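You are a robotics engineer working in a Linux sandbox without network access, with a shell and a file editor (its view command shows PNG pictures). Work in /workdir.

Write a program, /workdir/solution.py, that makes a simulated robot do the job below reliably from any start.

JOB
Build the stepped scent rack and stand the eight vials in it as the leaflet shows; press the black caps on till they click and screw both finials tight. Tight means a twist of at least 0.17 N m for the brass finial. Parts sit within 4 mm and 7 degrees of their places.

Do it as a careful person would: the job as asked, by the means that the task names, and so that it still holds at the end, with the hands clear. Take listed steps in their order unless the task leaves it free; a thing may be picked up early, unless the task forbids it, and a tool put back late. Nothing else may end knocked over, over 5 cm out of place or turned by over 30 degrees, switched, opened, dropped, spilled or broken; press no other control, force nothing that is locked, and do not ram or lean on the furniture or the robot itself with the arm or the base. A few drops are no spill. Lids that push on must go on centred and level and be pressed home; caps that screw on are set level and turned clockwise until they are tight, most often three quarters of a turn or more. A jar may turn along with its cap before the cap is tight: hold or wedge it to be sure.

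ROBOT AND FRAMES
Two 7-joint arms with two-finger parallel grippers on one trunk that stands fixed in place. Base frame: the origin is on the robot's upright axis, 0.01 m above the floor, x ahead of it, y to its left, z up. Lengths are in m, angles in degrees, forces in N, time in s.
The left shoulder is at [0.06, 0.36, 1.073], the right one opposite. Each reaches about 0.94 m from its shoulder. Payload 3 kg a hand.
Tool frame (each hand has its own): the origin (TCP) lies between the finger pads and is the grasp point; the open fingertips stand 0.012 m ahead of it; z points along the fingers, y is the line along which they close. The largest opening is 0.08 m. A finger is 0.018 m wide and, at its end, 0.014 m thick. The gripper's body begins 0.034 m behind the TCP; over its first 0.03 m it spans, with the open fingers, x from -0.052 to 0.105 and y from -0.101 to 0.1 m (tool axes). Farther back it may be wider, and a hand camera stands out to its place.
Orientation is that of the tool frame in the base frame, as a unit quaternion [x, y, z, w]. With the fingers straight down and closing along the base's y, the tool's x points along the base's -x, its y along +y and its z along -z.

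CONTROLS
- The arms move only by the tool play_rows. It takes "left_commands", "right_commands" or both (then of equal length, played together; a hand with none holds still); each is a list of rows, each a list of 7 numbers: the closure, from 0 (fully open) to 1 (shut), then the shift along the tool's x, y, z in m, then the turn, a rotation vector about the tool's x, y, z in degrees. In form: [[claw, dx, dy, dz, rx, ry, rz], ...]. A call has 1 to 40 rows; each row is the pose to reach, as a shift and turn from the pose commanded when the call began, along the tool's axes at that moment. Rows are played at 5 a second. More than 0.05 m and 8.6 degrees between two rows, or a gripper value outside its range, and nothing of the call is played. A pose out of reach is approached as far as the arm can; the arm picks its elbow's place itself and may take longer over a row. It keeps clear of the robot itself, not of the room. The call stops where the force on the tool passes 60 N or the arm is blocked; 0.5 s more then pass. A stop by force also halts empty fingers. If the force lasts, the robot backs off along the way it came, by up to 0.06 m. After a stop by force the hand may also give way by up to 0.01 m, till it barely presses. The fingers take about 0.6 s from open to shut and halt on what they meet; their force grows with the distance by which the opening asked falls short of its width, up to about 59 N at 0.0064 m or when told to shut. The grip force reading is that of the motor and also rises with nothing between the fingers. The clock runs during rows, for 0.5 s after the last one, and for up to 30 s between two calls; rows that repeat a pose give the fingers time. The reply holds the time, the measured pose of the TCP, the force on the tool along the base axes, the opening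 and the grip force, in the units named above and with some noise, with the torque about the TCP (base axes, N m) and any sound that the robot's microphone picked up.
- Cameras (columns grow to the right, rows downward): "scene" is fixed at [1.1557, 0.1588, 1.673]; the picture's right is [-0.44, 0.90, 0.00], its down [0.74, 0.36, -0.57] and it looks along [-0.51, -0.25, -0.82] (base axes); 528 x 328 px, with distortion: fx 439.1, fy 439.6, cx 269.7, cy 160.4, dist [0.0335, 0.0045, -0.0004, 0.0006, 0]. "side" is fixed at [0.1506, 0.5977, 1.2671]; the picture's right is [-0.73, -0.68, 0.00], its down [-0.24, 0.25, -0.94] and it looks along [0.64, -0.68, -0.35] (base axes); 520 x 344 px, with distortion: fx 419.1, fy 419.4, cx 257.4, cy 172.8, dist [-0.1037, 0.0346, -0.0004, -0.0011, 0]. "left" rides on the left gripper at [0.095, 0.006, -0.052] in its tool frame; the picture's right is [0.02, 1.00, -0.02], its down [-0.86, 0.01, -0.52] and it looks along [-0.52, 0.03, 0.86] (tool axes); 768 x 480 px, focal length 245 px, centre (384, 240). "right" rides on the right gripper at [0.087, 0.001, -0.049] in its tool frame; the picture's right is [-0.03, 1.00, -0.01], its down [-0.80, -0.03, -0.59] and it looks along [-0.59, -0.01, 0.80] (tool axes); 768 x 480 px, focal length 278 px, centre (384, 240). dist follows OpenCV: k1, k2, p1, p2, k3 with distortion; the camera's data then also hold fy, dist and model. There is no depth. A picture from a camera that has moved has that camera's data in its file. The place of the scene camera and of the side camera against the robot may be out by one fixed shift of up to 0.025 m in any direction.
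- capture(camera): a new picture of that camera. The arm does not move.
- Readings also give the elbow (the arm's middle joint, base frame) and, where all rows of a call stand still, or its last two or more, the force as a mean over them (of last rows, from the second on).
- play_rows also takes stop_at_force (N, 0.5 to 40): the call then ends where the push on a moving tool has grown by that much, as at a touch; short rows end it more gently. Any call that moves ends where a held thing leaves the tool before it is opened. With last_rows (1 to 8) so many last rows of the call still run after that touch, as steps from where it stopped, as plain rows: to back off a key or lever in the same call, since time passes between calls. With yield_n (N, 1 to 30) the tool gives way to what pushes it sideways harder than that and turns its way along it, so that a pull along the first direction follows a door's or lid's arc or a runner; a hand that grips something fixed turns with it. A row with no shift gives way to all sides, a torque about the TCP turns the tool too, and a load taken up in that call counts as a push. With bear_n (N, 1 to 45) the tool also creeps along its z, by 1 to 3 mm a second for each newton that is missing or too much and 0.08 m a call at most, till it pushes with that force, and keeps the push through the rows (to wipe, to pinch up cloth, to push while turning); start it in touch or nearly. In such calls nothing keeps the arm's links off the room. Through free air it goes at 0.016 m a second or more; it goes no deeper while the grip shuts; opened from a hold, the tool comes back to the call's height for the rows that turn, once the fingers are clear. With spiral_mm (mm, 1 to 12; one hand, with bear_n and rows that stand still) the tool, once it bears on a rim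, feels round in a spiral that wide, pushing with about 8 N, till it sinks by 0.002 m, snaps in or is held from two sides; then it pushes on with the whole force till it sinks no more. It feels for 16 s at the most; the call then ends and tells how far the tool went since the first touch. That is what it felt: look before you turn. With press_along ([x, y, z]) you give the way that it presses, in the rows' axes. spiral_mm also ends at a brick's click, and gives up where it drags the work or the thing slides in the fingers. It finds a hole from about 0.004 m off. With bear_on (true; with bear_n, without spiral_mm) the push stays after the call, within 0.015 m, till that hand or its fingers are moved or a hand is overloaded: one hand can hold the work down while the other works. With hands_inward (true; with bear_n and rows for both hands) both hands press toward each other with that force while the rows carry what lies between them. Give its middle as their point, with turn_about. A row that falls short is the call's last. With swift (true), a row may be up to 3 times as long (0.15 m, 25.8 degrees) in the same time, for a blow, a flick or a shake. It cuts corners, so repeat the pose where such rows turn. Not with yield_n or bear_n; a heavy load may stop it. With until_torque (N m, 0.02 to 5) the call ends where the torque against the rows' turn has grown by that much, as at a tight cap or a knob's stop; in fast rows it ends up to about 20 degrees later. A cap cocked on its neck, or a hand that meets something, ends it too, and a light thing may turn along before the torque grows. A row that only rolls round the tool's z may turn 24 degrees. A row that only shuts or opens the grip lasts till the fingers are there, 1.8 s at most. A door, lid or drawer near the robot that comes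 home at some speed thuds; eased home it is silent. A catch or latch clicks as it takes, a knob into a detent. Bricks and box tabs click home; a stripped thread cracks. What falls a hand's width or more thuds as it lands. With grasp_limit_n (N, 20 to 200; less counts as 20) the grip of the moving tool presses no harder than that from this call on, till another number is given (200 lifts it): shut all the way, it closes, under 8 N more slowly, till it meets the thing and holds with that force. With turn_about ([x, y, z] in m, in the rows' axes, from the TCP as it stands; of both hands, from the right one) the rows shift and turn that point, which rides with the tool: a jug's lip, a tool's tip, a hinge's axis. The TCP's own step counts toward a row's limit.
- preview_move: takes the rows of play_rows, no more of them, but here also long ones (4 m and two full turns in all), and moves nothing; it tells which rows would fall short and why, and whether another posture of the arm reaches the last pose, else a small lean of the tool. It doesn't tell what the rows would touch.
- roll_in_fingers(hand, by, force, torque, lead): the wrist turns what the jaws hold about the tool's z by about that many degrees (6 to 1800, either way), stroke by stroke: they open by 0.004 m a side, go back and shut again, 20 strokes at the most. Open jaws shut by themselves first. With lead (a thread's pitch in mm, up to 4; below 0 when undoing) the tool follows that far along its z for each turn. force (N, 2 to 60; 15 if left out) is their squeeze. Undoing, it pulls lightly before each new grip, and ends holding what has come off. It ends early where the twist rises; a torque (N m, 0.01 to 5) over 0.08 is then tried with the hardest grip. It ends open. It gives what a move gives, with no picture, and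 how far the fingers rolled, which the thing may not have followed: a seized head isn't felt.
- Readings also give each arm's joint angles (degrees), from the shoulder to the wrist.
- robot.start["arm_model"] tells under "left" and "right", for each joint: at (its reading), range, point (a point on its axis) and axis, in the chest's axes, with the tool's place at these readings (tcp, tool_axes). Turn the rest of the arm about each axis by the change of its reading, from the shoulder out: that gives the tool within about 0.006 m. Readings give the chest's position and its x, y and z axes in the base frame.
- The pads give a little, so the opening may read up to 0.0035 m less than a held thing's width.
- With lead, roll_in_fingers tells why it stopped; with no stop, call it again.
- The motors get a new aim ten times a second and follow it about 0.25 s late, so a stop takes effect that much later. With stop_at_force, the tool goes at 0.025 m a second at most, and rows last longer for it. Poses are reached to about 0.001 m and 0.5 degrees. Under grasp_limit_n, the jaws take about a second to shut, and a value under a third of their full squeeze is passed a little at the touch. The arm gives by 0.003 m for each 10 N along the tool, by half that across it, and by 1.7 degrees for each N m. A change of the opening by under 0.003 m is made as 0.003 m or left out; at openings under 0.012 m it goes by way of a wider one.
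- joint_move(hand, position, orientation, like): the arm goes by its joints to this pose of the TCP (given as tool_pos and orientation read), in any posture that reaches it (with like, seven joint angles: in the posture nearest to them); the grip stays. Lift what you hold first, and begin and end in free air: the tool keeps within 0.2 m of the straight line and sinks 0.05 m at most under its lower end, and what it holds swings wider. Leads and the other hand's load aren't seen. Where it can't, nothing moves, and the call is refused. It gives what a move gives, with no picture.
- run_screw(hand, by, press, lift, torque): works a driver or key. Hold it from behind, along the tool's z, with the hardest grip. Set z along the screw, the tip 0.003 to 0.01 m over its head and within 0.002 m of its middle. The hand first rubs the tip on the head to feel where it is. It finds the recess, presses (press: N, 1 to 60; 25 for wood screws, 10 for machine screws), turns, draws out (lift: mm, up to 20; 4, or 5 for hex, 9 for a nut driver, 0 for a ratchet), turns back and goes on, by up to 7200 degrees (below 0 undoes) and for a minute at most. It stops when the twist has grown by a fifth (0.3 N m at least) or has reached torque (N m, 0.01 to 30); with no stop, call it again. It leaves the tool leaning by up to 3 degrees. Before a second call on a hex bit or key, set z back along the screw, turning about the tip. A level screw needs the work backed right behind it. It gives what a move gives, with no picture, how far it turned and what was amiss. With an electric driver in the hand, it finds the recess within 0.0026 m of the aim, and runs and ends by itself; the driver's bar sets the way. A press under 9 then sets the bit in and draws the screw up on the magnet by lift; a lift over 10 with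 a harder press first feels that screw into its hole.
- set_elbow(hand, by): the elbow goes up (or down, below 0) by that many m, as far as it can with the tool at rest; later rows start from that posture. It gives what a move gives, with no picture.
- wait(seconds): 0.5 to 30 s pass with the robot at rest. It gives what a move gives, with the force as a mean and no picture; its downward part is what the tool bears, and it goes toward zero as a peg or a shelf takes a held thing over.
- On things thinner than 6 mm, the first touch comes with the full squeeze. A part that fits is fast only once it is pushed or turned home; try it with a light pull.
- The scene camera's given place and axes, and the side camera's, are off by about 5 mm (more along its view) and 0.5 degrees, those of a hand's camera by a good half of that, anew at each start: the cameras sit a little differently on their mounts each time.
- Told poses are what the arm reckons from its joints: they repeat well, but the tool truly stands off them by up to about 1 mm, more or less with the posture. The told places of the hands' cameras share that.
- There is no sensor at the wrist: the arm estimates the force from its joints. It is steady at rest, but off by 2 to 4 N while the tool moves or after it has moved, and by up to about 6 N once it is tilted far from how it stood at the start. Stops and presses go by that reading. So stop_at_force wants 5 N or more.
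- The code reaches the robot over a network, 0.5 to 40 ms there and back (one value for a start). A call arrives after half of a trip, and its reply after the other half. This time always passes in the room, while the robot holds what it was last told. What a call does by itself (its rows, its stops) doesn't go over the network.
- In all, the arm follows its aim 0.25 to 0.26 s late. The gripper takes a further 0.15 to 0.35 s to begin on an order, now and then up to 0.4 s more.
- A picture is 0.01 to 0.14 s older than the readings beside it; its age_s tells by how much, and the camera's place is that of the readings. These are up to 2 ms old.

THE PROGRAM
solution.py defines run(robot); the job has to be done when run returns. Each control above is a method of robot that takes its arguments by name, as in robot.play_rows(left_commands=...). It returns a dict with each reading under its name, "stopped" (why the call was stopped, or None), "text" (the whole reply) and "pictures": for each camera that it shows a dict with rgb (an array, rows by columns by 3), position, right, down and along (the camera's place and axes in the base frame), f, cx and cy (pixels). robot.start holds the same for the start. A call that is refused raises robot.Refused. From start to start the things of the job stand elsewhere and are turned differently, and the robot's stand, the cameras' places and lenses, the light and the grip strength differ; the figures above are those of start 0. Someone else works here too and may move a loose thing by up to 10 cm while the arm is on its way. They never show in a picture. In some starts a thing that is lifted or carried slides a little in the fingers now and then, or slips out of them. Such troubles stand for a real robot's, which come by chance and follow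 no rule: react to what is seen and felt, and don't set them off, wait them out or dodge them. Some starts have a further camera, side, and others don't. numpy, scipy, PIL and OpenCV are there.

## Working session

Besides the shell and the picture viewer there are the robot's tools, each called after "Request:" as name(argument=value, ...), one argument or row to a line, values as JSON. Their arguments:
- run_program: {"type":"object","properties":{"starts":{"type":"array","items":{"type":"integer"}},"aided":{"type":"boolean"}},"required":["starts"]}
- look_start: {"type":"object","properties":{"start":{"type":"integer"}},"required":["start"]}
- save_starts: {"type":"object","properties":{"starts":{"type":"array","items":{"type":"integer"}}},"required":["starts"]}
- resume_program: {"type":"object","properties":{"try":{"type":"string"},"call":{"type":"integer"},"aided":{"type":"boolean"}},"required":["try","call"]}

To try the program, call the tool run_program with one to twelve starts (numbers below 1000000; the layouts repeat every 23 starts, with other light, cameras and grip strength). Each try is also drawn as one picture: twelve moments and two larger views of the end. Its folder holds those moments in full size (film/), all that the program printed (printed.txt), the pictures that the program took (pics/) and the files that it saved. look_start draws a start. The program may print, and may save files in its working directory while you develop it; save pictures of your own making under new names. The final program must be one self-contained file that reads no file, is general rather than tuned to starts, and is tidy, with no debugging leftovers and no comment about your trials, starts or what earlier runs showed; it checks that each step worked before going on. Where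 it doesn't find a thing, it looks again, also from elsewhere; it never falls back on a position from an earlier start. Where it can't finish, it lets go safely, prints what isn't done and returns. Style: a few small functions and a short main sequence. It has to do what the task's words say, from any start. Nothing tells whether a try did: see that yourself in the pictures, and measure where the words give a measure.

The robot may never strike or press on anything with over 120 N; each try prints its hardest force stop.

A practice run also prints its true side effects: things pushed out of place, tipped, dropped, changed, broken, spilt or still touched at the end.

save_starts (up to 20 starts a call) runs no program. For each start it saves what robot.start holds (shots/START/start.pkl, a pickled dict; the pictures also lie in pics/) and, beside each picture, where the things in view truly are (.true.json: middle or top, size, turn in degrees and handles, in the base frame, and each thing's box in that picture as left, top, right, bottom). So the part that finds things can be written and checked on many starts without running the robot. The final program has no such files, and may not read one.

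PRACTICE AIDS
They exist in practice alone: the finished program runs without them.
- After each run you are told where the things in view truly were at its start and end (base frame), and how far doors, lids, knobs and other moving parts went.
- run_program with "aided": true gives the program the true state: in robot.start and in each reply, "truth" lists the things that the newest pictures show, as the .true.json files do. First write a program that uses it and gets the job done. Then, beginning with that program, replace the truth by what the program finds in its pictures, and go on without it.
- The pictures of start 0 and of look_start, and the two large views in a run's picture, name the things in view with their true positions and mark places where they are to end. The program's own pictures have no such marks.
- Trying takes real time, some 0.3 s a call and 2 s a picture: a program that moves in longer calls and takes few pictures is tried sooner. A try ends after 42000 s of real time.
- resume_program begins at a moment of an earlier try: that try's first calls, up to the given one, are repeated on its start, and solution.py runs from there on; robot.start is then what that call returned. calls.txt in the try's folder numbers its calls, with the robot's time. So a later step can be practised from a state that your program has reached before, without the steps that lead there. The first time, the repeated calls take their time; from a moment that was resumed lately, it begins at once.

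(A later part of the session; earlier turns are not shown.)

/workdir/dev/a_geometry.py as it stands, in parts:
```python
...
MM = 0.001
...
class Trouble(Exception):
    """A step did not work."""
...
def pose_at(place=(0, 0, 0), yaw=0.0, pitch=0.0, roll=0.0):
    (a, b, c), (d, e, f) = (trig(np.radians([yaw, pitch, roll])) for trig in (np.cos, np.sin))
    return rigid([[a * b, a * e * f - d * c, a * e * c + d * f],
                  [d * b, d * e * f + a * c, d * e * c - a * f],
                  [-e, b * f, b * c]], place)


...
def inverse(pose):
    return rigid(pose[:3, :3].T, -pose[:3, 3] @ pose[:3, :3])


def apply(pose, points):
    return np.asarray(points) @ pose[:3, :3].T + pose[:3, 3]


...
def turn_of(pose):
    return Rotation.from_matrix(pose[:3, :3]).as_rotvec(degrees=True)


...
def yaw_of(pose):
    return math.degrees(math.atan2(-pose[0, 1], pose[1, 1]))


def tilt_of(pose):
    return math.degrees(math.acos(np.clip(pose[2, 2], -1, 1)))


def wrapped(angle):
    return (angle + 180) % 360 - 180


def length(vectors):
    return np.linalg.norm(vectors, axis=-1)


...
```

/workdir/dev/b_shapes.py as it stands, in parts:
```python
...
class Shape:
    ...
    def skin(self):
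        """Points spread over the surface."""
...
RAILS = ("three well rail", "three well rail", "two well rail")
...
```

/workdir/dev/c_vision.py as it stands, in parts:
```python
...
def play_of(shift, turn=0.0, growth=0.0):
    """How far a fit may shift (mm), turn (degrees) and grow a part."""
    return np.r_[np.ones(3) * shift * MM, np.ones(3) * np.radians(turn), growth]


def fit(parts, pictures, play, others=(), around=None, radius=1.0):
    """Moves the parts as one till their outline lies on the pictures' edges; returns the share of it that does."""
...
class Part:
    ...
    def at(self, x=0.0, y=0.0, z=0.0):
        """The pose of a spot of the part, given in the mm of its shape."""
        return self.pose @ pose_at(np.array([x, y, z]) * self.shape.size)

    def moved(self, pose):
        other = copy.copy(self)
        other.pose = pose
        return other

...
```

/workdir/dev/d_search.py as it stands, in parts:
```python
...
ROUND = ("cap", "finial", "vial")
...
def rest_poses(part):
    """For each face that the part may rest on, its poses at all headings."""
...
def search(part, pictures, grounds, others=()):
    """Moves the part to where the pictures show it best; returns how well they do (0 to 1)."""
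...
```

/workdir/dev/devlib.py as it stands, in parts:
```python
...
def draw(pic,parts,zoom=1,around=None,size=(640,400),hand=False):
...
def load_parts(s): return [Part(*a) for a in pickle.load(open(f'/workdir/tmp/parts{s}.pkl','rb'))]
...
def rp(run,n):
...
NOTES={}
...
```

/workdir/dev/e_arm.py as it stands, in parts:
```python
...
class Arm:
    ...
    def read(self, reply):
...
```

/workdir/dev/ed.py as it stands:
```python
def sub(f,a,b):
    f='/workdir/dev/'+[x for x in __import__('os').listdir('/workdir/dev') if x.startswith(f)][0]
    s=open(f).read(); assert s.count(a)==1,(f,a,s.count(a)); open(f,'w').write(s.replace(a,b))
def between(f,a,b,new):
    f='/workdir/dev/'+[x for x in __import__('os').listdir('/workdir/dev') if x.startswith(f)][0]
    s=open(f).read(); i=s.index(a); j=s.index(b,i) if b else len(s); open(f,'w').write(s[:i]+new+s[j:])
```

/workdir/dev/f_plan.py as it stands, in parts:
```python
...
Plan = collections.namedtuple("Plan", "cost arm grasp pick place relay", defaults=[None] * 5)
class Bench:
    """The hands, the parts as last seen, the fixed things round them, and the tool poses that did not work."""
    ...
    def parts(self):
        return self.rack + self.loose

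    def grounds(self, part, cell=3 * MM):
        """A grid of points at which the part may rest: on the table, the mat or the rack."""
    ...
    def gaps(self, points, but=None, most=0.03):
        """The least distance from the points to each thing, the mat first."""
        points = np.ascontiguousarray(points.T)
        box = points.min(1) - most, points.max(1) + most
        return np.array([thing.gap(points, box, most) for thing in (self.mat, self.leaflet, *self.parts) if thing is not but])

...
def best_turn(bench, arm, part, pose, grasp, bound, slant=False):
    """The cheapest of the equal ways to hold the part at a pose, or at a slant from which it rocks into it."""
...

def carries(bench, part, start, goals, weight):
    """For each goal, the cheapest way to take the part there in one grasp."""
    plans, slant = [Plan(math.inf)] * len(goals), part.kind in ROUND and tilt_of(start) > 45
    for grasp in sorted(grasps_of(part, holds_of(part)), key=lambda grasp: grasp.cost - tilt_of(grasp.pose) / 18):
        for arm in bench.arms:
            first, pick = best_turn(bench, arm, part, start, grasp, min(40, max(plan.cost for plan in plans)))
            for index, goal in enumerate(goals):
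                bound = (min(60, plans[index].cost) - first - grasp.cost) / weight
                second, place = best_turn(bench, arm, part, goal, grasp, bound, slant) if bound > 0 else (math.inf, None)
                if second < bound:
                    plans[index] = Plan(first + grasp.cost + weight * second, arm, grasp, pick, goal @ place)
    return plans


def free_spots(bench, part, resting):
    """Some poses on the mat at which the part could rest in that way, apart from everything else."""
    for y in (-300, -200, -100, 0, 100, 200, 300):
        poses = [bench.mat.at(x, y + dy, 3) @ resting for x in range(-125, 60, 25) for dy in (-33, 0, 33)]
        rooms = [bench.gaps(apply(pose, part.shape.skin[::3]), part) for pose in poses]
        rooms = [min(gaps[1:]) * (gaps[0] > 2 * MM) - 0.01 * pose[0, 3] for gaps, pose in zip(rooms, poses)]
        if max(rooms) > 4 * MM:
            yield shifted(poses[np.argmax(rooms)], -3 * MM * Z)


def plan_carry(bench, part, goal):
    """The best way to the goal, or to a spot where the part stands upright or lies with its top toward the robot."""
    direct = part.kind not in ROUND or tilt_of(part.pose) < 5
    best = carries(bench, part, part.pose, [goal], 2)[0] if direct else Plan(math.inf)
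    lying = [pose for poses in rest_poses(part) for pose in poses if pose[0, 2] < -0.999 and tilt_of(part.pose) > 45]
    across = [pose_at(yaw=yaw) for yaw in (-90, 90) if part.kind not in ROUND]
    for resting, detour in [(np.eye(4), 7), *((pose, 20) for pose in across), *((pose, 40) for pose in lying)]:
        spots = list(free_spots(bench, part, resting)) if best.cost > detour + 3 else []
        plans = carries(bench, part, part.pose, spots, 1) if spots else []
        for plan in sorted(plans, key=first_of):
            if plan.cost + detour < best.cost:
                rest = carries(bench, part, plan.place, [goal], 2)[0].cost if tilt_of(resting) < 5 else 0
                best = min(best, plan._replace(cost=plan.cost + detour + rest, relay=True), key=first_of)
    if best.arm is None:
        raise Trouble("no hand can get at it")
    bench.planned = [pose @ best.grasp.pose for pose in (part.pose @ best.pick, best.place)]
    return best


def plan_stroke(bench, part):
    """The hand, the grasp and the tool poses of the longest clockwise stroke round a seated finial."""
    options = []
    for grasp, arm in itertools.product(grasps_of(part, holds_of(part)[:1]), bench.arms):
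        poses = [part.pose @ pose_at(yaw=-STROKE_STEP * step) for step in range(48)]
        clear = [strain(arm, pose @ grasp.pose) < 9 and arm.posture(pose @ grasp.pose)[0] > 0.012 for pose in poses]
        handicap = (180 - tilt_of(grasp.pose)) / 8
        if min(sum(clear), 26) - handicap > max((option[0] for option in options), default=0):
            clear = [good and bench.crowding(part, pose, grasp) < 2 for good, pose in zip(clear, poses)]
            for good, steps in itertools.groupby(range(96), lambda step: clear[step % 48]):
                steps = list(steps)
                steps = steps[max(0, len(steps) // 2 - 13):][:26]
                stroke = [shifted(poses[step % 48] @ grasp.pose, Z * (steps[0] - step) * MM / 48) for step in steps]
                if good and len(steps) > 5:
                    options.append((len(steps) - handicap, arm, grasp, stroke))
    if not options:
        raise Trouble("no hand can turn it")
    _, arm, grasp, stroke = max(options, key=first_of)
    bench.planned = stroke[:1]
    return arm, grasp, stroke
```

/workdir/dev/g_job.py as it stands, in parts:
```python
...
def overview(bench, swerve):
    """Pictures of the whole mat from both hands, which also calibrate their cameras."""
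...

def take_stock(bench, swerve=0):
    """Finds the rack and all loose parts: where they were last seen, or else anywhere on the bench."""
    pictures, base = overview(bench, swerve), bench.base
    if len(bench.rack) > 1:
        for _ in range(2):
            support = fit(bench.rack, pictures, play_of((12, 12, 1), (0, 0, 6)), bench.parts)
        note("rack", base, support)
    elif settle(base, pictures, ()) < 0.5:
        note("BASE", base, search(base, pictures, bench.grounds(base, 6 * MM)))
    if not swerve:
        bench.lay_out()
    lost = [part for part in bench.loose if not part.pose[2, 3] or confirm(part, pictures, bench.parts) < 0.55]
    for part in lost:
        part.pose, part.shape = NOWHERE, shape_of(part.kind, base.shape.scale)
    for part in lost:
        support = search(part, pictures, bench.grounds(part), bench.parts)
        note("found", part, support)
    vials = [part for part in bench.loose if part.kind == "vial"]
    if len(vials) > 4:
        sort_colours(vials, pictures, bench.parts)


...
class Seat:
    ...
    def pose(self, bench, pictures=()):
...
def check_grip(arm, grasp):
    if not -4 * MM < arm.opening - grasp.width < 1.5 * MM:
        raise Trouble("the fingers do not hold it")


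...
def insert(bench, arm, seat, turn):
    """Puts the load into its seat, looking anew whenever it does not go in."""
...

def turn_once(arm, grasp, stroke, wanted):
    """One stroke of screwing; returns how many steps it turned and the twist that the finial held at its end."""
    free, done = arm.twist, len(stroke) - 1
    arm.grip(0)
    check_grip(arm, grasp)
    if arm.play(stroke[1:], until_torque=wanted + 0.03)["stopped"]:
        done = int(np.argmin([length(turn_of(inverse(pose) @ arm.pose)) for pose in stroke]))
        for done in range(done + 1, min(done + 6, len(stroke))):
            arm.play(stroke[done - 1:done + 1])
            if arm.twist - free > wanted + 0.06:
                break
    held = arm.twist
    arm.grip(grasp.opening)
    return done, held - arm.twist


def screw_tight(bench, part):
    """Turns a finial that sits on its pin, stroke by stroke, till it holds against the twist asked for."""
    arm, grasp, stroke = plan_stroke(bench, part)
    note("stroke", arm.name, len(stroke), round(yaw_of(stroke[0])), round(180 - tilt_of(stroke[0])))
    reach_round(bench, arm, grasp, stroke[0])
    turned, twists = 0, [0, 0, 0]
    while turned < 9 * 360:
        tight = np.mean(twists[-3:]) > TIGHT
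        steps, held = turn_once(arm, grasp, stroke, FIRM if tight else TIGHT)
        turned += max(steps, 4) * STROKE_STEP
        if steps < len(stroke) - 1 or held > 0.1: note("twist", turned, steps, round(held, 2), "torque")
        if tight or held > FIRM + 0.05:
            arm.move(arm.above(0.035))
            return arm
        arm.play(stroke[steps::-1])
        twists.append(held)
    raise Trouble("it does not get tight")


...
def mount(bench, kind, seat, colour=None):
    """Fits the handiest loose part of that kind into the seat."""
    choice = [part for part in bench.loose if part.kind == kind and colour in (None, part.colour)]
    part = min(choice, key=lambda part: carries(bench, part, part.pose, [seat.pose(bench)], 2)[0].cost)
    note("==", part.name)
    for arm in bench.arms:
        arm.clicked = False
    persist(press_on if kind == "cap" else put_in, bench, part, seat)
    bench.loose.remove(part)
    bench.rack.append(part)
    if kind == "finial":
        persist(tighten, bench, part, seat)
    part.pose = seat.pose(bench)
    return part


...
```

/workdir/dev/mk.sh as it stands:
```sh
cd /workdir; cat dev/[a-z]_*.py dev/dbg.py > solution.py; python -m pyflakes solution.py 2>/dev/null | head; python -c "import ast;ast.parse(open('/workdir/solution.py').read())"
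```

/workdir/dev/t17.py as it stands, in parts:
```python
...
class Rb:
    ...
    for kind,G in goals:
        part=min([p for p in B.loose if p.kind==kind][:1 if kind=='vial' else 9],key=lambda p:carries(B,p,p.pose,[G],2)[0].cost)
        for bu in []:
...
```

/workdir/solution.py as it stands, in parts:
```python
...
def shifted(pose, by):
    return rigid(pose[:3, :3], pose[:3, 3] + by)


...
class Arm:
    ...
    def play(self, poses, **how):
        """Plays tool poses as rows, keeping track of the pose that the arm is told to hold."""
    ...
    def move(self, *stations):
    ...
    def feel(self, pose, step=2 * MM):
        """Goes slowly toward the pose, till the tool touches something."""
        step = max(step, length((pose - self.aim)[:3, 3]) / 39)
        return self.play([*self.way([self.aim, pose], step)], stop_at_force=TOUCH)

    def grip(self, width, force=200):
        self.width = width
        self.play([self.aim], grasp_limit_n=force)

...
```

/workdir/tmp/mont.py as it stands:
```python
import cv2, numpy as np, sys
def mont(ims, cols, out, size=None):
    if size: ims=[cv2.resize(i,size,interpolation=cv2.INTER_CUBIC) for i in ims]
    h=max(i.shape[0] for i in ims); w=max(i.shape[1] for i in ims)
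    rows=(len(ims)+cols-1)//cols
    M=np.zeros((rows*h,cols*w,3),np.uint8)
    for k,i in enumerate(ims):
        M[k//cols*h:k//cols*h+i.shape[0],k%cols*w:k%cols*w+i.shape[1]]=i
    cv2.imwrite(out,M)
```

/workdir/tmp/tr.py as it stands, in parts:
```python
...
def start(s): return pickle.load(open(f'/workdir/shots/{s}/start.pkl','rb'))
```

```bash
cd /workdir && awk -F/ '$1>=127 && $1<=216' runs/027_start59/printed.txt | grep -E "lower|top|press|plan|rack" | cut -c1-140; cat > tmp/v1.py <<'E'
exec(open('/workdir/dev/devlib.py').read())
ims=[]
for n in (40,43,49,54,75,113):
    p=rp('027_start59',n)
    f=[q for q in p.rack if q.kind=='cap'][0]
    g=f.moved(f.pose); s=fit([g],[p],play_of((.3,.3,3)),[o for o in p.parts if o is not f]); print(n,s,(g.middle-f.middle)/MM)
    ims.append(draw(p,[f],4,f.middle,(420,300)))
cv2.imwrite('/workdir/tmp/v1.png',np.vstack([np.hstack(ims[:3]),np.hstack(ims[3:])]))
E
python tmp/v1.py
```

```text
127/34 rack walnut base 0.66 [ 743.9 -304.5  830.2] yaw -5.5 tilt 0
127/34 plan right 1[w15/24 0/0>10/0]
135/36 lower 0 [ 0.1 -0.2  0.2] 
139/37 rack walnut base 0.70 [ 743.9 -303.9  831. ] yaw -5.6 tilt 0
141/37 lower 0 [0.5 0.2 4.3] touch
146/37 top [0.4 0.1 0.3]
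147/37 plan right 1[w15/24 0/0>-6/0]
156/39 lower 0 [ 0.8  0.3 -0.3] 
160/40 rack walnut base 0.71 [ 744.1 -304.8  830.6] yaw -5.5 tilt 0
162/40 lower 0 [0.2 0.  5.1] touch
167/40 top [ 0.4  0.6 -0.1]
168/40 press 10 [-2.1 -0.9  9.5] [ 0.6  0.2 -0.5] [-0.2 -0.2 -5.1] 
169/40 press 16 [-4.4 -0.6 15.5] [ 0.5  0.5 -1.5] [ -0.4  -0.3 -10.1] snap
170/40 plan right 1[w15/24 -3/0>9/0]
179/42 lower 0 [0.2 0.3 0.4] 
183/43 rack walnut base 0.68 [ 743.6 -303.8  831.1] yaw -5.5 tilt 0
185/43 lower 0 [0.7 0.3 4.1] touch
190/43 top [0.2 0.1 0.2]
191/43 press 8 [-1.6  1.   7.5] [ 1.   0.3 -0. ] [-0.1 -0.1 -4.8] 
192/43 press 13 [-1.5  1.1 13.2] [ 0.7  0.1 -1.3] [-0.3  0.  -9.8] snap
193/43 plan right 1[w15/24 60/0>9/0]
202/45 lower 0 [ 0.2 -0.2 -0.3] 
206/46 rack walnut base 0.76 [ 743.9 -304.8  830.6] yaw -5.7 tilt 0
208/46 lower 0 [-0.   0.1  4.5] touch
213/46 top [0.6 0.4 0.3]
214/46 press 9 [-1.1  0.2  9.3] [ 0.8 -0.  -0.2] [ 0.1  0.  -4.7] 
215/46 press 17 [-3.7  0.2 16.6] [ 1.   0.7 -1.4] [-0.   0.1 -9.7] snap
216/46 plan right 0[w29/38 -10/1>-6/0]
40 0.0 [0. 0. 0.]
43 0.8401100039482117 [-0.0072  0.9997  0.8755]
49 0.8089235424995422 [-0.9143 -0.204   0.5641]
54 0.8987124562263489 [-0.0812  0.183   1.0494]
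75 0.0 [0. 0. 0.]
113 0.8276782631874084 [0.3296 0.0064 1.2395]
```

View /workdir/tmp/v1.png

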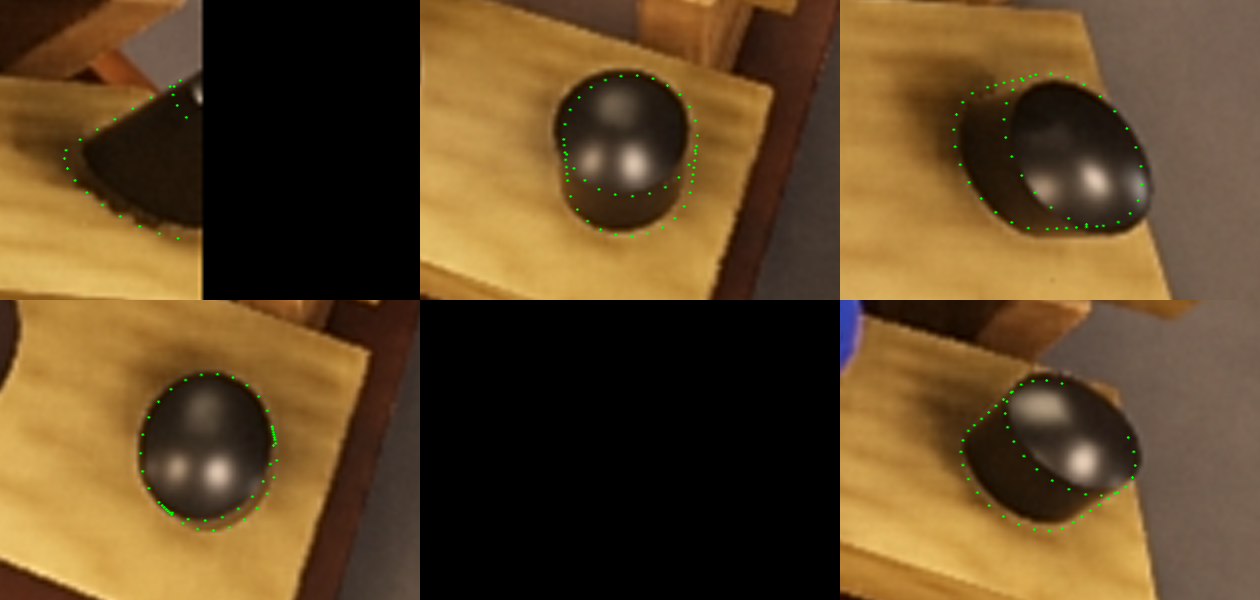

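```bash
cd /workdir && for f in runs/02[67]_start*/printed.txt; do grep -A1 " top " $f | awk -v f=$f '/ top /{t=$0;getline; if($0 !~ /press/) print substr(f,6,12), t}'; done; cat dev/x5.py | head -40; sed -n 139,149p runs/027_start59/calls.txt
```

```text
026_start47/ 132/37 top [-0.3 -0.5  0.7]
026_start47/ 150/40 top [0.6 0.4 0.1]
026_start47/ 168/43 top [-0.2 -0.1  0.2]
026_start54/ 170/49 top [ 0.7 -0.   0.1]
026_start54/ 188/52 top [ 0.7  0.  -0.5]
026_start56/ 171/43 top [0.4 0.  0.5]
026_start56/ 210/49 top [-0.   0.3  0.2]
026_start59/ 132/37 top [ 0.6  0.3 -0.6]
026_start59/ 190/46 top [0.2 0.6 0.1]
027_start51/ 243/49 top [0.4 0.3 0.5]
027_start59/ 146/37 top [0.4 0.1 0.3]
def note(*a): print(*a)
def run(robot):
    np.set_printoptions(precision=1,suppress=True)
    name="right" if robot.start["right_opening"]<.02 else "left"
    arm=Arm(robot,name); arm.width=0
    lean=np.radians(180-tilt_of(arm.pose))
    cap=Part('cap','black',pose_at(apply(arm.pose,7*MM*Z)-Z*MM*(2.4+5*np.cos(lean)+9*np.sin(lean))),.97)
    release(arm,.01); press_home(arm,cap); print((arm.pose-arm.aim)[:3,3]/MM)
139 237.3 s capture
140 238.8 s play_rows
141 240.7 s play_rows
142 241.8 s play_rows
143 242.9 s play_rows
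144 244.1 s play_rows
145 245.2 s play_rows
146 246.7 s play_rows
147 248.0 s play_rows
148 251.9 s play_rows
149 253.7 s play_rows
```

```bash
cd /workdir && cat > dev/x6.py <<'E'
def note(*a): pass
def run(robot):
    np.set_printoptions(precision=1,suppress=True)
    print([l for l in robot.start['text'].split('\n') if not l.startswith(('left','chest'))])
    arm=Arm(robot,"right"); arm.width=0; p0=arm.pose
    def show(r): print((arm.pose-p0)[:3,3]/MM,arm.force,r.get('heard'),r['stopped'])
    show(arm.play([shifted(arm.aim,5*MM*Z)]*3))
    show(arm.feel(shifted(p0,-8*MM*Z)))
    for k in range(4): show(arm.play([shifted(arm.aim,-3*MM*Z)]*3,grasp_limit_n=200))
    show(arm.play([shifted(p0,5*MM*Z)]*3))
    show(arm.feel(shifted(p0,-8*MM*Z)))
    show(arm.play([shifted(p0,15*MM*Z)]*3))
E
cat dev/[a-z]_*.py dev/x6.py > solution.py
```

```text
(no output)
```

Request:
resume_program(
  try="027_start59",
  call=146,
)

```text
start 59: the program ran to its end; ended at 258 s after 10 calls; force stops 0; side effects: none; picture: runs/028_start59/film.png
truly, at the start (base frame, m): stepped side middle [0.755, -0.157, 0.871], turned 84.0 degrees; stepped side middle [0.748, -0.128, 0.871], turned 82.0 degrees; three well rail middle [0.627, -0.533, 0.835], turned -100.0 degrees; red essence vial middle [0.795, -0.044, 0.846], turned -96.0 degrees; green essence vial middle [0.824, -0.018, 0.846], turned -28.0 degrees; blue essence vial middle [0.647, -0.033, 0.846], turned -176.0 degrees; three well rail middle [0.761, -0.537, 0.835], turned 83.0 degrees; yellow essence vial middle [0.787, 0.021, 0.846], turned -173.0 degrees; pink essence vial middle [0.671, 0.025, 0.846], turned 24.0 degrees; teal essence vial middle [0.662, -0.07, 0.846], turned -139.0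 degrees; two well rail middle [0.699, -0.524, 0.835], turned -100.0 degrees; purple essence vial middle [0.759, -0.028, 0.846], turned -6.0 degrees; orange essence vial middle [0.702, -0.043, 0.846], turned 42.0 degrees; black pin cap middle [0.658, -0.113, 0.829], turned -25.0 degrees; black pin cap middle [0.563, -0.496, 0.821], turned 152.0 degrees; black pin cap middle [0.581, -0.347, 0.821], turned -174.0 degrees
truly, at the end (base frame, m): stepped side middle [0.735, -0.387, 0.877], turned -96.0 degrees; stepped side middle [0.751, -0.222, 0.877], turned -95.0 degrees; three well rail middle [0.706, -0.3, 0.86], turned -95.0 degrees; red essence vial middle [0.795, -0.044, 0.846], turned -96.0 degrees; green essence vial middle [0.825, -0.018, 0.846], turned -28.0 degrees; blue essence vial middle [0.647, -0.033, 0.846], turned -176.0 degrees; three well rail middle [0.743, -0.304, 0.886], turned 84.0 degrees; yellow essence vial middle [0.787, 0.021, 0.846], turned -173.0 degrees; pink essence vial middle [0.671, 0.025, 0.846], turned 24.0 degrees; teal essence vial middle [0.662, -0.07, 0.846], turned -139.0 degrees; two well rail middle [0.699, -0.524, 0.835], turned -100.0 degrees; purple essence vial middle [0.759, -0.028, 0.846], turned -6.0 degrees; orange essence vial middle [0.703, -0.043, 0.846], turned 42.0 degrees; black pin cap middle [0.658, -0.114, 0.829], turned -25.0 degrees; black pin cap middle [0.698, -0.383, 0.875], turned 166.0 degrees; black pin cap middle [0.581, -0.347, 0.821], turned -174.0 degrees
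['time: 246.7', 'right_tool_pos: [0.6997, -0.3834, 0.8937]', 'right_orientation: [-0.085, 0.996, -0.002, -0.002]', 'right_wrist_force: [-0.9, 0.6, 1.1]', 'right_moment: [-0.17, -0.05, 0.04]', 'right_opening: 0.0', 'right_finger_force: 41.5', 'right_joint angles: [4.0, 28.3, -6.6, 106.6, 4.1, 45.5, -14.3]', 'right_elbow: [0.282, -0.3541, 1.3117]', "right joints allow a turn about the tool's z of: [160.0, -230.0]", 'heard: snap', "stopped in row 5 (right hand): the force on the tool changed by as much as was asked; the commanded pose now lies on the row's line, as far along as the tool got"]
[-1.   0.   4.6] [-0.6  1.2 -0.6] None None
[-0.3  0.2  0.1] [-0.2  1.8  1.5] None stopped in row 5 (right hand): the force on the tool changed by as much as was asked; the commanded pose now lies on the row's line, as far along as the tool got
[-0.1  0.2  0. ] [-1.8  2.   6.5] None None
[ 0.   0.4 -0.2] [-3.9  2.1 12.1] None None
[ 0.1  0.1 -0.3] [-5.2  2.8 17.3] None None
[ 0.2  0.7 -0.4] [-6.7  1.9 22.3] None None
[-0.5  0.   4.6] [-0.2  2.   0.9] None None
[-0.3 -0.3  0.2] [0.2 2.  1.4] None stopped in row 5 (right hand): the force on the tool changed by as much as was asked; the commanded pose now lies on the row's line, as far along as the tool got
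[-0.5 -0.1 14.4] [-0.8  2.2  2. ] None None
```

```bash
cd /workdir && cat > dev/x6.py <<'E'
def note(*a): pass
def run(robot):
    np.set_printoptions(precision=1,suppress=True)
    arm=Arm(robot,"right"); arm.width=0; p0=arm.pose
    def show(r): print((arm.pose-p0)[:3,3]/MM,arm.force,r.get('heard'),bool(r['stopped']))
    show(arm.play([shifted(arm.aim,5*MM*Z)]*3))
    arm.grip(.025); arm.move(shifted(p0,-12*MM*Z)); arm.grip(0)
    for k in range(8): show(arm.play([shifted(arm.aim,1.5*MM*Z)]*3,grasp_limit_n=200))
    show(arm.feel(shifted(p0,-16*MM*Z)))
    arm.grip(.025); arm.move(shifted(p0,5*MM*Z)); arm.grip(0)
    show(arm.feel(shifted(p0,-8*MM*Z),.6*MM))
    for k in range(5): show(arm.play([shifted(arm.aim,-3*MM*Z)]*3,grasp_limit_n=200))
    show(arm.play([shifted(p0,15*MM*Z)]*3))
E
cat dev/[a-z]_*.py dev/x6.py > solution.py
```

```text
(no output)
```

Request:
resume_program(
  try="027_start59",
  call=146,
)

```text
start 59: the program ran to its end; ended at 276 s after 24 calls; force stops 0; side effects: none; picture: runs/029_start59/film.png
truly, at the start (base frame, m): stepped side middle [0.755, -0.157, 0.871], turned 84.0 degrees; stepped side middle [0.748, -0.128, 0.871], turned 82.0 degrees; three well rail middle [0.627, -0.533, 0.835], turned -100.0 degrees; red essence vial middle [0.795, -0.044, 0.846], turned -96.0 degrees; green essence vial middle [0.824, -0.018, 0.846], turned -28.0 degrees; blue essence vial middle [0.647, -0.033, 0.846], turned -176.0 degrees; three well rail middle [0.761, -0.537, 0.835], turned 83.0 degrees; yellow essence vial middle [0.787, 0.021, 0.846], turned -173.0 degrees; pink essence vial middle [0.671, 0.025, 0.846], turned 24.0 degrees; teal essence vial middle [0.662, -0.07, 0.846], turned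 -139.0 degrees; two well rail middle [0.699, -0.524, 0.835], turned -100.0 degrees; purple essence vial middle [0.759, -0.028, 0.846], turned -6.0 degrees; orange essence vial middle [0.702, -0.043, 0.846], turned 42.0 degrees; black pin cap middle [0.658, -0.113, 0.829], turned -25.0 degrees; black pin cap middle [0.563, -0.496, 0.821], turned 152.0 degrees; black pin cap middle [0.581, -0.347, 0.821], turned -174.0 degrees
truly, at the end (base frame, m): stepped side middle [0.735, -0.387, 0.877], turned -96.0 degrees; stepped side middle [0.751, -0.222, 0.877], turned -95.0 degrees; three well rail middle [0.706, -0.301, 0.86], turned -95.0 degrees; red essence vial middle [0.795, -0.044, 0.846], turned -96.0 degrees; green essence vial middle [0.825, -0.018, 0.846], turned -28.0 degrees; blue essence vial middle [0.647, -0.033, 0.846], turned -176.0 degrees; three well rail middle [0.744, -0.305, 0.886], turned 85.0 degrees; yellow essence vial middle [0.787, 0.021, 0.846], turned -173.0 degrees; pink essence vial middle [0.671, 0.025, 0.846], turned 24.0 degrees; teal essence vial middle [0.662, -0.07, 0.846], turned -139.0 degrees; two well rail middle [0.699, -0.524, 0.835], turned -100.0 degrees; purple essence vial middle [0.759, -0.028, 0.846], turned -6.0 degrees; orange essence vial middle [0.703, -0.043, 0.846], turned 42.0 degrees; black pin cap middle [0.659, -0.114, 0.829], turned -25.0 degrees; black pin cap middle [0.699, -0.383, 0.875], turned 167.0 degrees; black pin cap middle [0.581, -0.347, 0.821], turned -174.0 degrees
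[-0.9  0.   4.7] [-0.6  1.3 -0.6] None False
[ -0.6   0.1 -10.9] [-1.1  2.   0.9] None False
[-0.7  0.2 -9.9] [-1.5  1.8  0.1] None False
[-0.8  0.3 -8.1] [-0.9  0.9 -0.1] None False
[-0.7  0.1 -6.5] [-0.6 -0.3 -0.1] None False
[-0.6  0.2 -4.7] [-0.7  0.1 -0.2] None False
[-0.6  0.2 -3.4] [-1.3  0.3  0.4] None False
[-0.5  0.1 -2.4] [-1.4  0.3 -0.1] None False
[-0.8  0.1 -0.5] [0.3 0.2 0. ] None False
[ -0.7   0.  -12.4] [-1.   2.   0.2] None True
[-0.5  0.2  0.1] [0.1 1.1 0.8] None True
[-0.3  0.2  0. ] [-1.2  1.1  5.7] None False
[ 0.4  0.4 -0.3] [-3.2  1.2 11.2] None False
[ 0.6  0.  -0.4] [-4.8  2.1 16.2] None False
[ 0.8  0.5 -0.5] [-6.7  1.1 22.1] None False
[ 0.9  0.5 -0.6] [-7.3  1.5 27.5] None False
[-1.1  0.  14.6] [-0.9  1.6  0.1] None False
```

```bash
cd /workdir
awk -F/ '$1>=39 && $1<=82' runs/027_start64/printed.txt | cut -c1-120 | grep -v "lower [2-8]"; grep -h "plan.*w29\|plan.*w30" runs/023_start5/printed.txt;  cat > tmp/v1.py <<'E'
exec(open('/workdir/dev/devlib.py').read())
ims=[]
p=rp('027_start64',17); nx=rp('027_start64',18)
f=[q for q in nx.parts if q.held is not None][0]; f=f.moved(p.tool@f.held)
ims.append(draw(p,[f,nx.parts[0]],1.6,f.at(0,0,30)[:3,3],(640,480)))
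p=rp('027_start64',18);nx=rp('027_start64',20)
ims.append(draw(p,nx.rack,1.6,nx.rack[1].middle,(640,480)))
cv2.imwrite('/workdir/tmp/v1.png',np.hstack(ims))
E
python tmp/v1.py
```

```text
39/14 leaflet 0.48
39/14 == oak side
39/14 plan right 2[w10/20 178/0>-2/0]
44/16 settled oak side 0.79 d[-0.4  0.3 -0.2] r[-0.2  0.2 -0.4]
48/16 lower 0 [0.2 0.4 0.5] 
49/16 grip 9.0 9.7
53/17 held oak side 0.67 d[0.4 0.1 0.9] r[0.1 0.1 0. ]
53/17 rack walnut base 0.81 [ 693.7 -257.3  841.1] yaw -2.4 tilt 0
53/17 mouth walnut base 0.67 d[-0. -0.  0.] r[0. 0. 0.]
55/17 lower 0 [-0.6  0.2 14.2] touch
57/17 lower 1 [ 0.4  0.3 14. ] touch
73/17 lower 9 [ 2.   0.4 13.9] touch
75/17 lower 10 [-1.6 -0.   6.9] touch
82/19 rack walnut base 0.83 [ 693.6 -257.5  841.1] yaw -2.3 tilt 0
82/19 mouth walnut base 0.79 d[ 0.1 -0.   0.5] r[0. 0. 0.]
82/19 placed oak side 0.79 d[-0.7  0.1 -0.3] r[0.1 0.4 0.1]
82/19 == oak side
82/19 plan right 2[w10/20 178/0>-2/0]
214/54 plan right RELAY 23[w29/38 5/7>7/6]
229/57 plan right 16[w29/38 7/40>7/40]
```

View /workdir/tmp/v1.png

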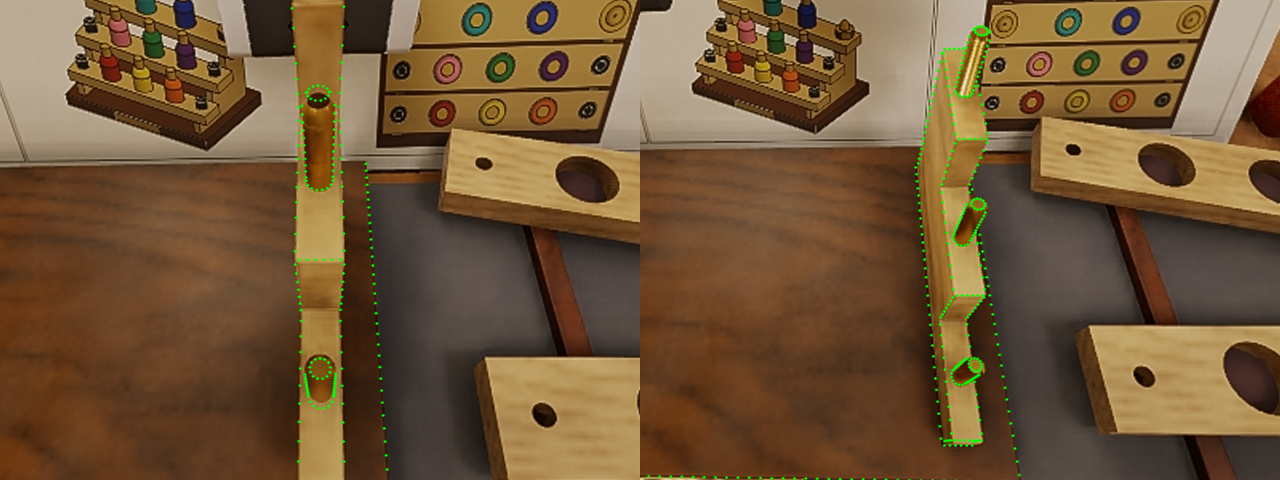

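```bash
cd /workdir && python - <<'E'
import sys; sys.path.insert(0,'dev')
from ed import *
sub('g_','''def take_stock(bench, swerve=0):
    """Finds the rack and all loose parts: where they were last seen, or else anywhere on the bench."""
    pictures, base = overview(bench, swerve), bench.base
    if len(bench.rack) > 1:
        for _ in range(2):
            support = fit(bench.rack, pictures, play_of((12, 12, 1), (0, 0, 6)), bench.parts)
        note("rack", base, support)
''','''def find_rack(bench, pictures):
    """Places the rack anew; if it has been pushed far, its top rail or else its base tells where to."""
    top, play = [part for part in bench.rack if part.kind in ("base", *RAILS)][-1], play_of((8, 8, 1), (0, 0, 4))
    if fit(bench.rack, pictures, play, bench.parts) < 0.5:
        found, ground = copy.copy(top), bench.grounds(top, 4 * MM)[0] * (1, 1, 0) + top.pose[2, 3] * Z
        if search(found, pictures, [ground], bench.loose) > 0.45:
            turn = wrapped(2 * (yaw_of(found.pose) - yaw_of(top.pose))) / 2
            push = pose_at(found.middle, turn) @ pose_at(-top.middle)
            note("PUSHED", found, 1, top)
            for part in bench.rack:
                part.pose = push @ part.pose
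    note("rack", bench.base, fit(bench.rack, pictures, play, bench.parts))


def take_stock(bench, swerve=0):
    """Finds the rack and all loose parts: where they were last seen, or else anywhere on the bench."""
    pictures, base = overview(bench, swerve), bench.base
    if len(bench.rack) > 1:
        find_rack(bench, pictures)
''')
between('f_','def plan_carry','def plan_stroke','''def best_carry(bench, part, goal, relays):
    """The best way to the goal, or to a spot where the part stands upright or lies with its top toward the robot."""
    direct = part.kind not in ROUND or tilt_of(part.pose) < 5
    best = carries(bench, part, [goal], 2)[0] if direct else Plan(math.inf)
    lying = [pose for poses in rest_poses(part) for pose in poses if pose[0, 2] < -0.999 and tilt_of(part.pose) > 45]
    across = [pose_at(yaw=yaw) for yaw in (-90, 90) if part.kind not in ROUND]
    ways = [[(np.eye(4), 7)], [(pose, 20) for pose in across + lying]]
    for resting, detour in itertools.chain(*ways[:relays]):
        spots = list(free_spots(bench, part, resting)) if best.cost > detour + 3 else []
        for plan, spot in sorted(zip(carries(bench, part, spots, 1) if spots else [], spots), key=lambda each: each[0].cost):
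            if plan.cost + detour < best.cost:
                here, part.pose = part.pose, spot
                rest, part.pose = best_carry(bench, part, goal, int(tilt_of(spot) > 45)).cost, here
                best = min(best, plan._replace(cost=plan.cost + detour + rest, relay=True), key=first_of)
    return best


def plan_carry(bench, part, goal):
    plan = best_carry(bench, part, goal, 2)
    if plan.arm is None:
        raise Trouble("no hand can get at it")
    bench.planned = [pose @ plan.grasp.pose for pose in (part.pose @ plan.pick, plan.place)]
    return plan


''')
sub('f_','def carries(bench, part, start, goals, weight):','def carries(bench, part, goals, weight):')
sub('f_','part.kind in ROUND and tilt_of(start) > 45','part.kind in ROUND and tilt_of(part.pose) > 45')
sub('f_','best_turn(bench, arm, part, start, grasp,','best_turn(bench, arm, part, part.pose, grasp,')
sub('g_','carries(bench, part, part.pose, [seat','carries(bench, part, [seat')
between('f_','def free_spots','def best_carry','''def free_spots(bench, part, resting):
    """Some poses on the mat at which the part could rest that way, apart from all else and, if it can roll, from the edge."""
    front = -125 if tilt_of(resting) < 45 else -75
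    for y in (-300, -200, -100, 0, 100, 200, 300):
        poses = [bench.mat.at(x, y + dy, 3) @ resting for x in range(front, 60, 25) for dy in (-33, 0, 33)]
        rooms = [bench.gaps(apply(pose, part.shape.skin[::3]), part) for pose in poses]
        rooms = [min(gaps[1:]) * (gaps[0] > 2 * MM) - 0.01 * pose[0, 3] for gaps, pose in zip(rooms, poses)]
        if max(rooms) > 4 * MM:
            yield shifted(poses[np.argmax(rooms)], -3 * MM * Z)


''')
between('g_','def turn_once','def screw_tight','''def turn_once(arm, grasp, stroke, wanted):
    """One stroke of screwing, bearing down so that the rack stays; returns the steps turned and the twist held at the end."""
    free, done, low = arm.twist, len(stroke) - 1, [shifted(pose, -5 * MM * Z) for pose in stroke]
    arm.grip(0)
    check_grip(arm, grasp)
    arm.play(low[:1], grasp_limit_n=200)
    if arm.play(low[1:], until_torque=wanted + 0.03)["stopped"]:
        done = int(np.argmin([length(turn_of(inverse(pose) @ arm.pose)) for pose in stroke]))
        for done in range(done + 1, min(done + 6, len(stroke))):
            arm.play(low[done - 1:done + 1], grasp_limit_n=200)
            if arm.twist - free > wanted + 0.06:
                break
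    arm.play([stroke[done]], grasp_limit_n=200)
    held = arm.twist
    arm.grip(grasp.opening)
    return done, held - arm.twist


''')
E
sed -i 's/carries(B,p,p.pose,/carries(B,p,/' dev/t17.py
cat > tmp/v5.py <<'E'
exec(open('/workdir/dev/t17.py').read().split('for s in map')[0])
for a,b in ((1,'026_start47'),(7,'026_start53'),(8,'026_start54'),(11,'026_start57'),(5,'027_start51'),(21,'027_start67'),(14,'027_start83')): print(a,(rp(b,20).parts[0].middle-load_parts(a)[0].middle)/MM,rp(b,20).parts[0].shape.scale,load_parts(a)[0].shape.scale)
P=[rp('027_start63',n) for n in range(110,120)]; p=P[-1]; rb=Rb(1); B=Bench([Arm(rb,'right'),Arm(rb,'left')],p.parts[0],p.parts[p.d['rack']:]); B.rack=p.rack; B.mat.pose=p.d['mat']
t=time.time(); find_rack(B,P); print(NOTES['rack'][1],B.base.middle,yaw_of(B.base.pose),time.time()-t)
E
export OMP_NUM_THREADS=1; python tmp/v5.py > tmp/o2 & (python dev/t30.py 027_start64 72 finial 5 > tmp/o1; python dev/t30.py 026_start59 45 cap 5 >> tmp/o1); wait; python dev/t30.py 025_start9 106 vial 1 >> tmp/o2; cat tmp/o1 tmp/o2
```

```text
[-182  -57    1] t130 a140: R* 41[w34 -40/20>-3/20]t90 R* 17[w34 -3/25>-3/48]t17 R 1[w34 -0/0>12/0]t0 16s
[  18 -218   12] t90 a0: R* 40[w34 -0/0>177/0]t90 R* 17[w34 -3/25>-3/48]t17 R 1[w34 -0/0>12/0]t0 15s
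[ -36 -251   11] t128 a140: R* 40[w34 -40/18>-3/20]t90 R* 17[w34 -3/25>-3/48]t17 R 1[w34 -0/0>12/0]t0 15s
[  21 -164   12] t90 a-140: R* 94[w34 40/25>-3/25]t90 R* 17[w34 -3/25>-3/48]t17 R 1[w34 -0/0>12/0]t0 10s
[ -54 -284   11] t128 a40: R* 50[w29 40/18>177/20]t90 R* 17[w34 -3/25>-3/48]t17 R 1[w34 -0/0>12/0]t0 15s
[-105  182    6] t0 a0: R 1[w24 60/0>9/0]t0 1s
[-9 40 77] t90 a-80: FAIL 7s
[ 57 154   7] t90 a-60: FAIL 1s
[  3 -44  77] t90 a180: FAIL 8s
[-51 310   7] t90 a-80: FAIL 5s
1 [0.6806 1.0082 0.2365] 0.9848027082815299 0.9858194505098542
7 [-0.9641 -1.3754  0.8221] 0.9558973182329082 0.9594039408685137
8 [-0.6614 -1.652   2.4001] 0.9184549420275862 0.9253868343680488
11 [-0.2906 -0.3807 -0.0563] 0.992286830229225 0.9919770801476692
5 [-0.8812  0.5364  0.336 ] 0.9273258935139724 0.9286022710136888
21 [ 0.2925 -0.3764  0.0153] 0.9574753243323596 0.9593018583214632
14 [-0.6069 -0.0487  1.2749] 0.9561463361964864 0.9580523802342307
0.7036313414573669 [ 0.7828 -0.2808  0.8279] -29.17140286981016 3.496626615524292
[ 98 235   3] t87 a1: R* 53[w28 -0/27>-180/20]t90 R* 17[w32 0/25>0/48]t17 R 1[w32 -0/0>15/0]t0 21s
```

```bash
cd /workdir && python - <<'E'
import sys; sys.path.insert(0,'dev')
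from ed import *
sub('f_','''could rest that way, apart from all else and, if it can roll, from the edge."""
    front = -125 if tilt_of(resting) < 45 else -75
''','''could rest in that way, apart from everything else."""
''')
sub('f_','range(front, 60, 25)','range(-125, 30, 25)')
sub('f_','''    ways = [[(np.eye(4), 7)], [(pose, 20) for pose in across + lying]]
    for resting, detour in itertools.chain(*ways[:relays]):''','''    inland = [shifted(pose, 0.05 * X) for pose in lying]  # what can roll is best kept from the table's edge
    ways = [(np.eye(4), 7), *((pose, 20) for pose in across + inland), *((pose, 28) for pose in lying)]
    for resting, detour in ways[:relays]:''')
sub('f_','def best_carry(bench, part, goal, relays):','def best_carry(bench, part, goal, relays=None):')
sub('f_','best_carry(bench, part, goal, 2)','best_carry(bench, part, goal)')
E
export OMP_NUM_THREADS=1; python dev/t30.py 026_start59 45 cap 5 > tmp/o1 &  python dev/t17.py 5 | cut -c1-600; wait; cat tmp/o1; bash dev/mk.sh
```

```text
5  sid: L* 33[w12 5/6>-83/6] R 8[w19 97/25>7/25] L* 17[w19 -173/0>7/0] L 7[w19 7/25>7/25] thr: r R 7[w31 10/25>7/25] cap: r l r L 5[w19 15/12>-23/12] two: R 45[w38 -175/40>-173/40] fin: R 16[w32 30/32>22/32] S(r 12 59/48 0s) R* 15[w32 1/0>22/0] L 7[w32 -23/25>-23/25] S(l 14 29/48 0s) via: L* 19[w31 -0/0>-23/0] R 12[w31 37/32>22/32] L 11[w31 -15/32>-23/32] L* 13[w31 -15/0>-23/0] R 6[w27 37/18>22/18] R 8[w27 30/25>7/25] L 5[w27 -15/18>-8/18] L 9[w20 -15/25>-23/25] l l 97s
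[-105  182    6] t0 a0: R 1[w24 60/0>9/0]t0 1s
[-9 40 77] t90 a-80: R* 54[w24 100/0>-6/0]t90 R* 23[w24 -6/25>39/48]t17 R 1[w24 -0/0>9/0]t0 28s
[ 57 154   7] t90 a-60: FAIL 2s
[  3 -44  77] t90 a180: R* 54[w24 -0/0>-6/0]t90 R* 23[w24 -6/25>39/48]t17 R 1[w24 -0/0>9/0]t0 31s
[-51 310   7] t90 a-80: R* 65[w20 100/0>-6/0]t90 R* 23[w24 -6/25>39/48]t17 R 1[w24 -0/0>9/0]t0 31s
```

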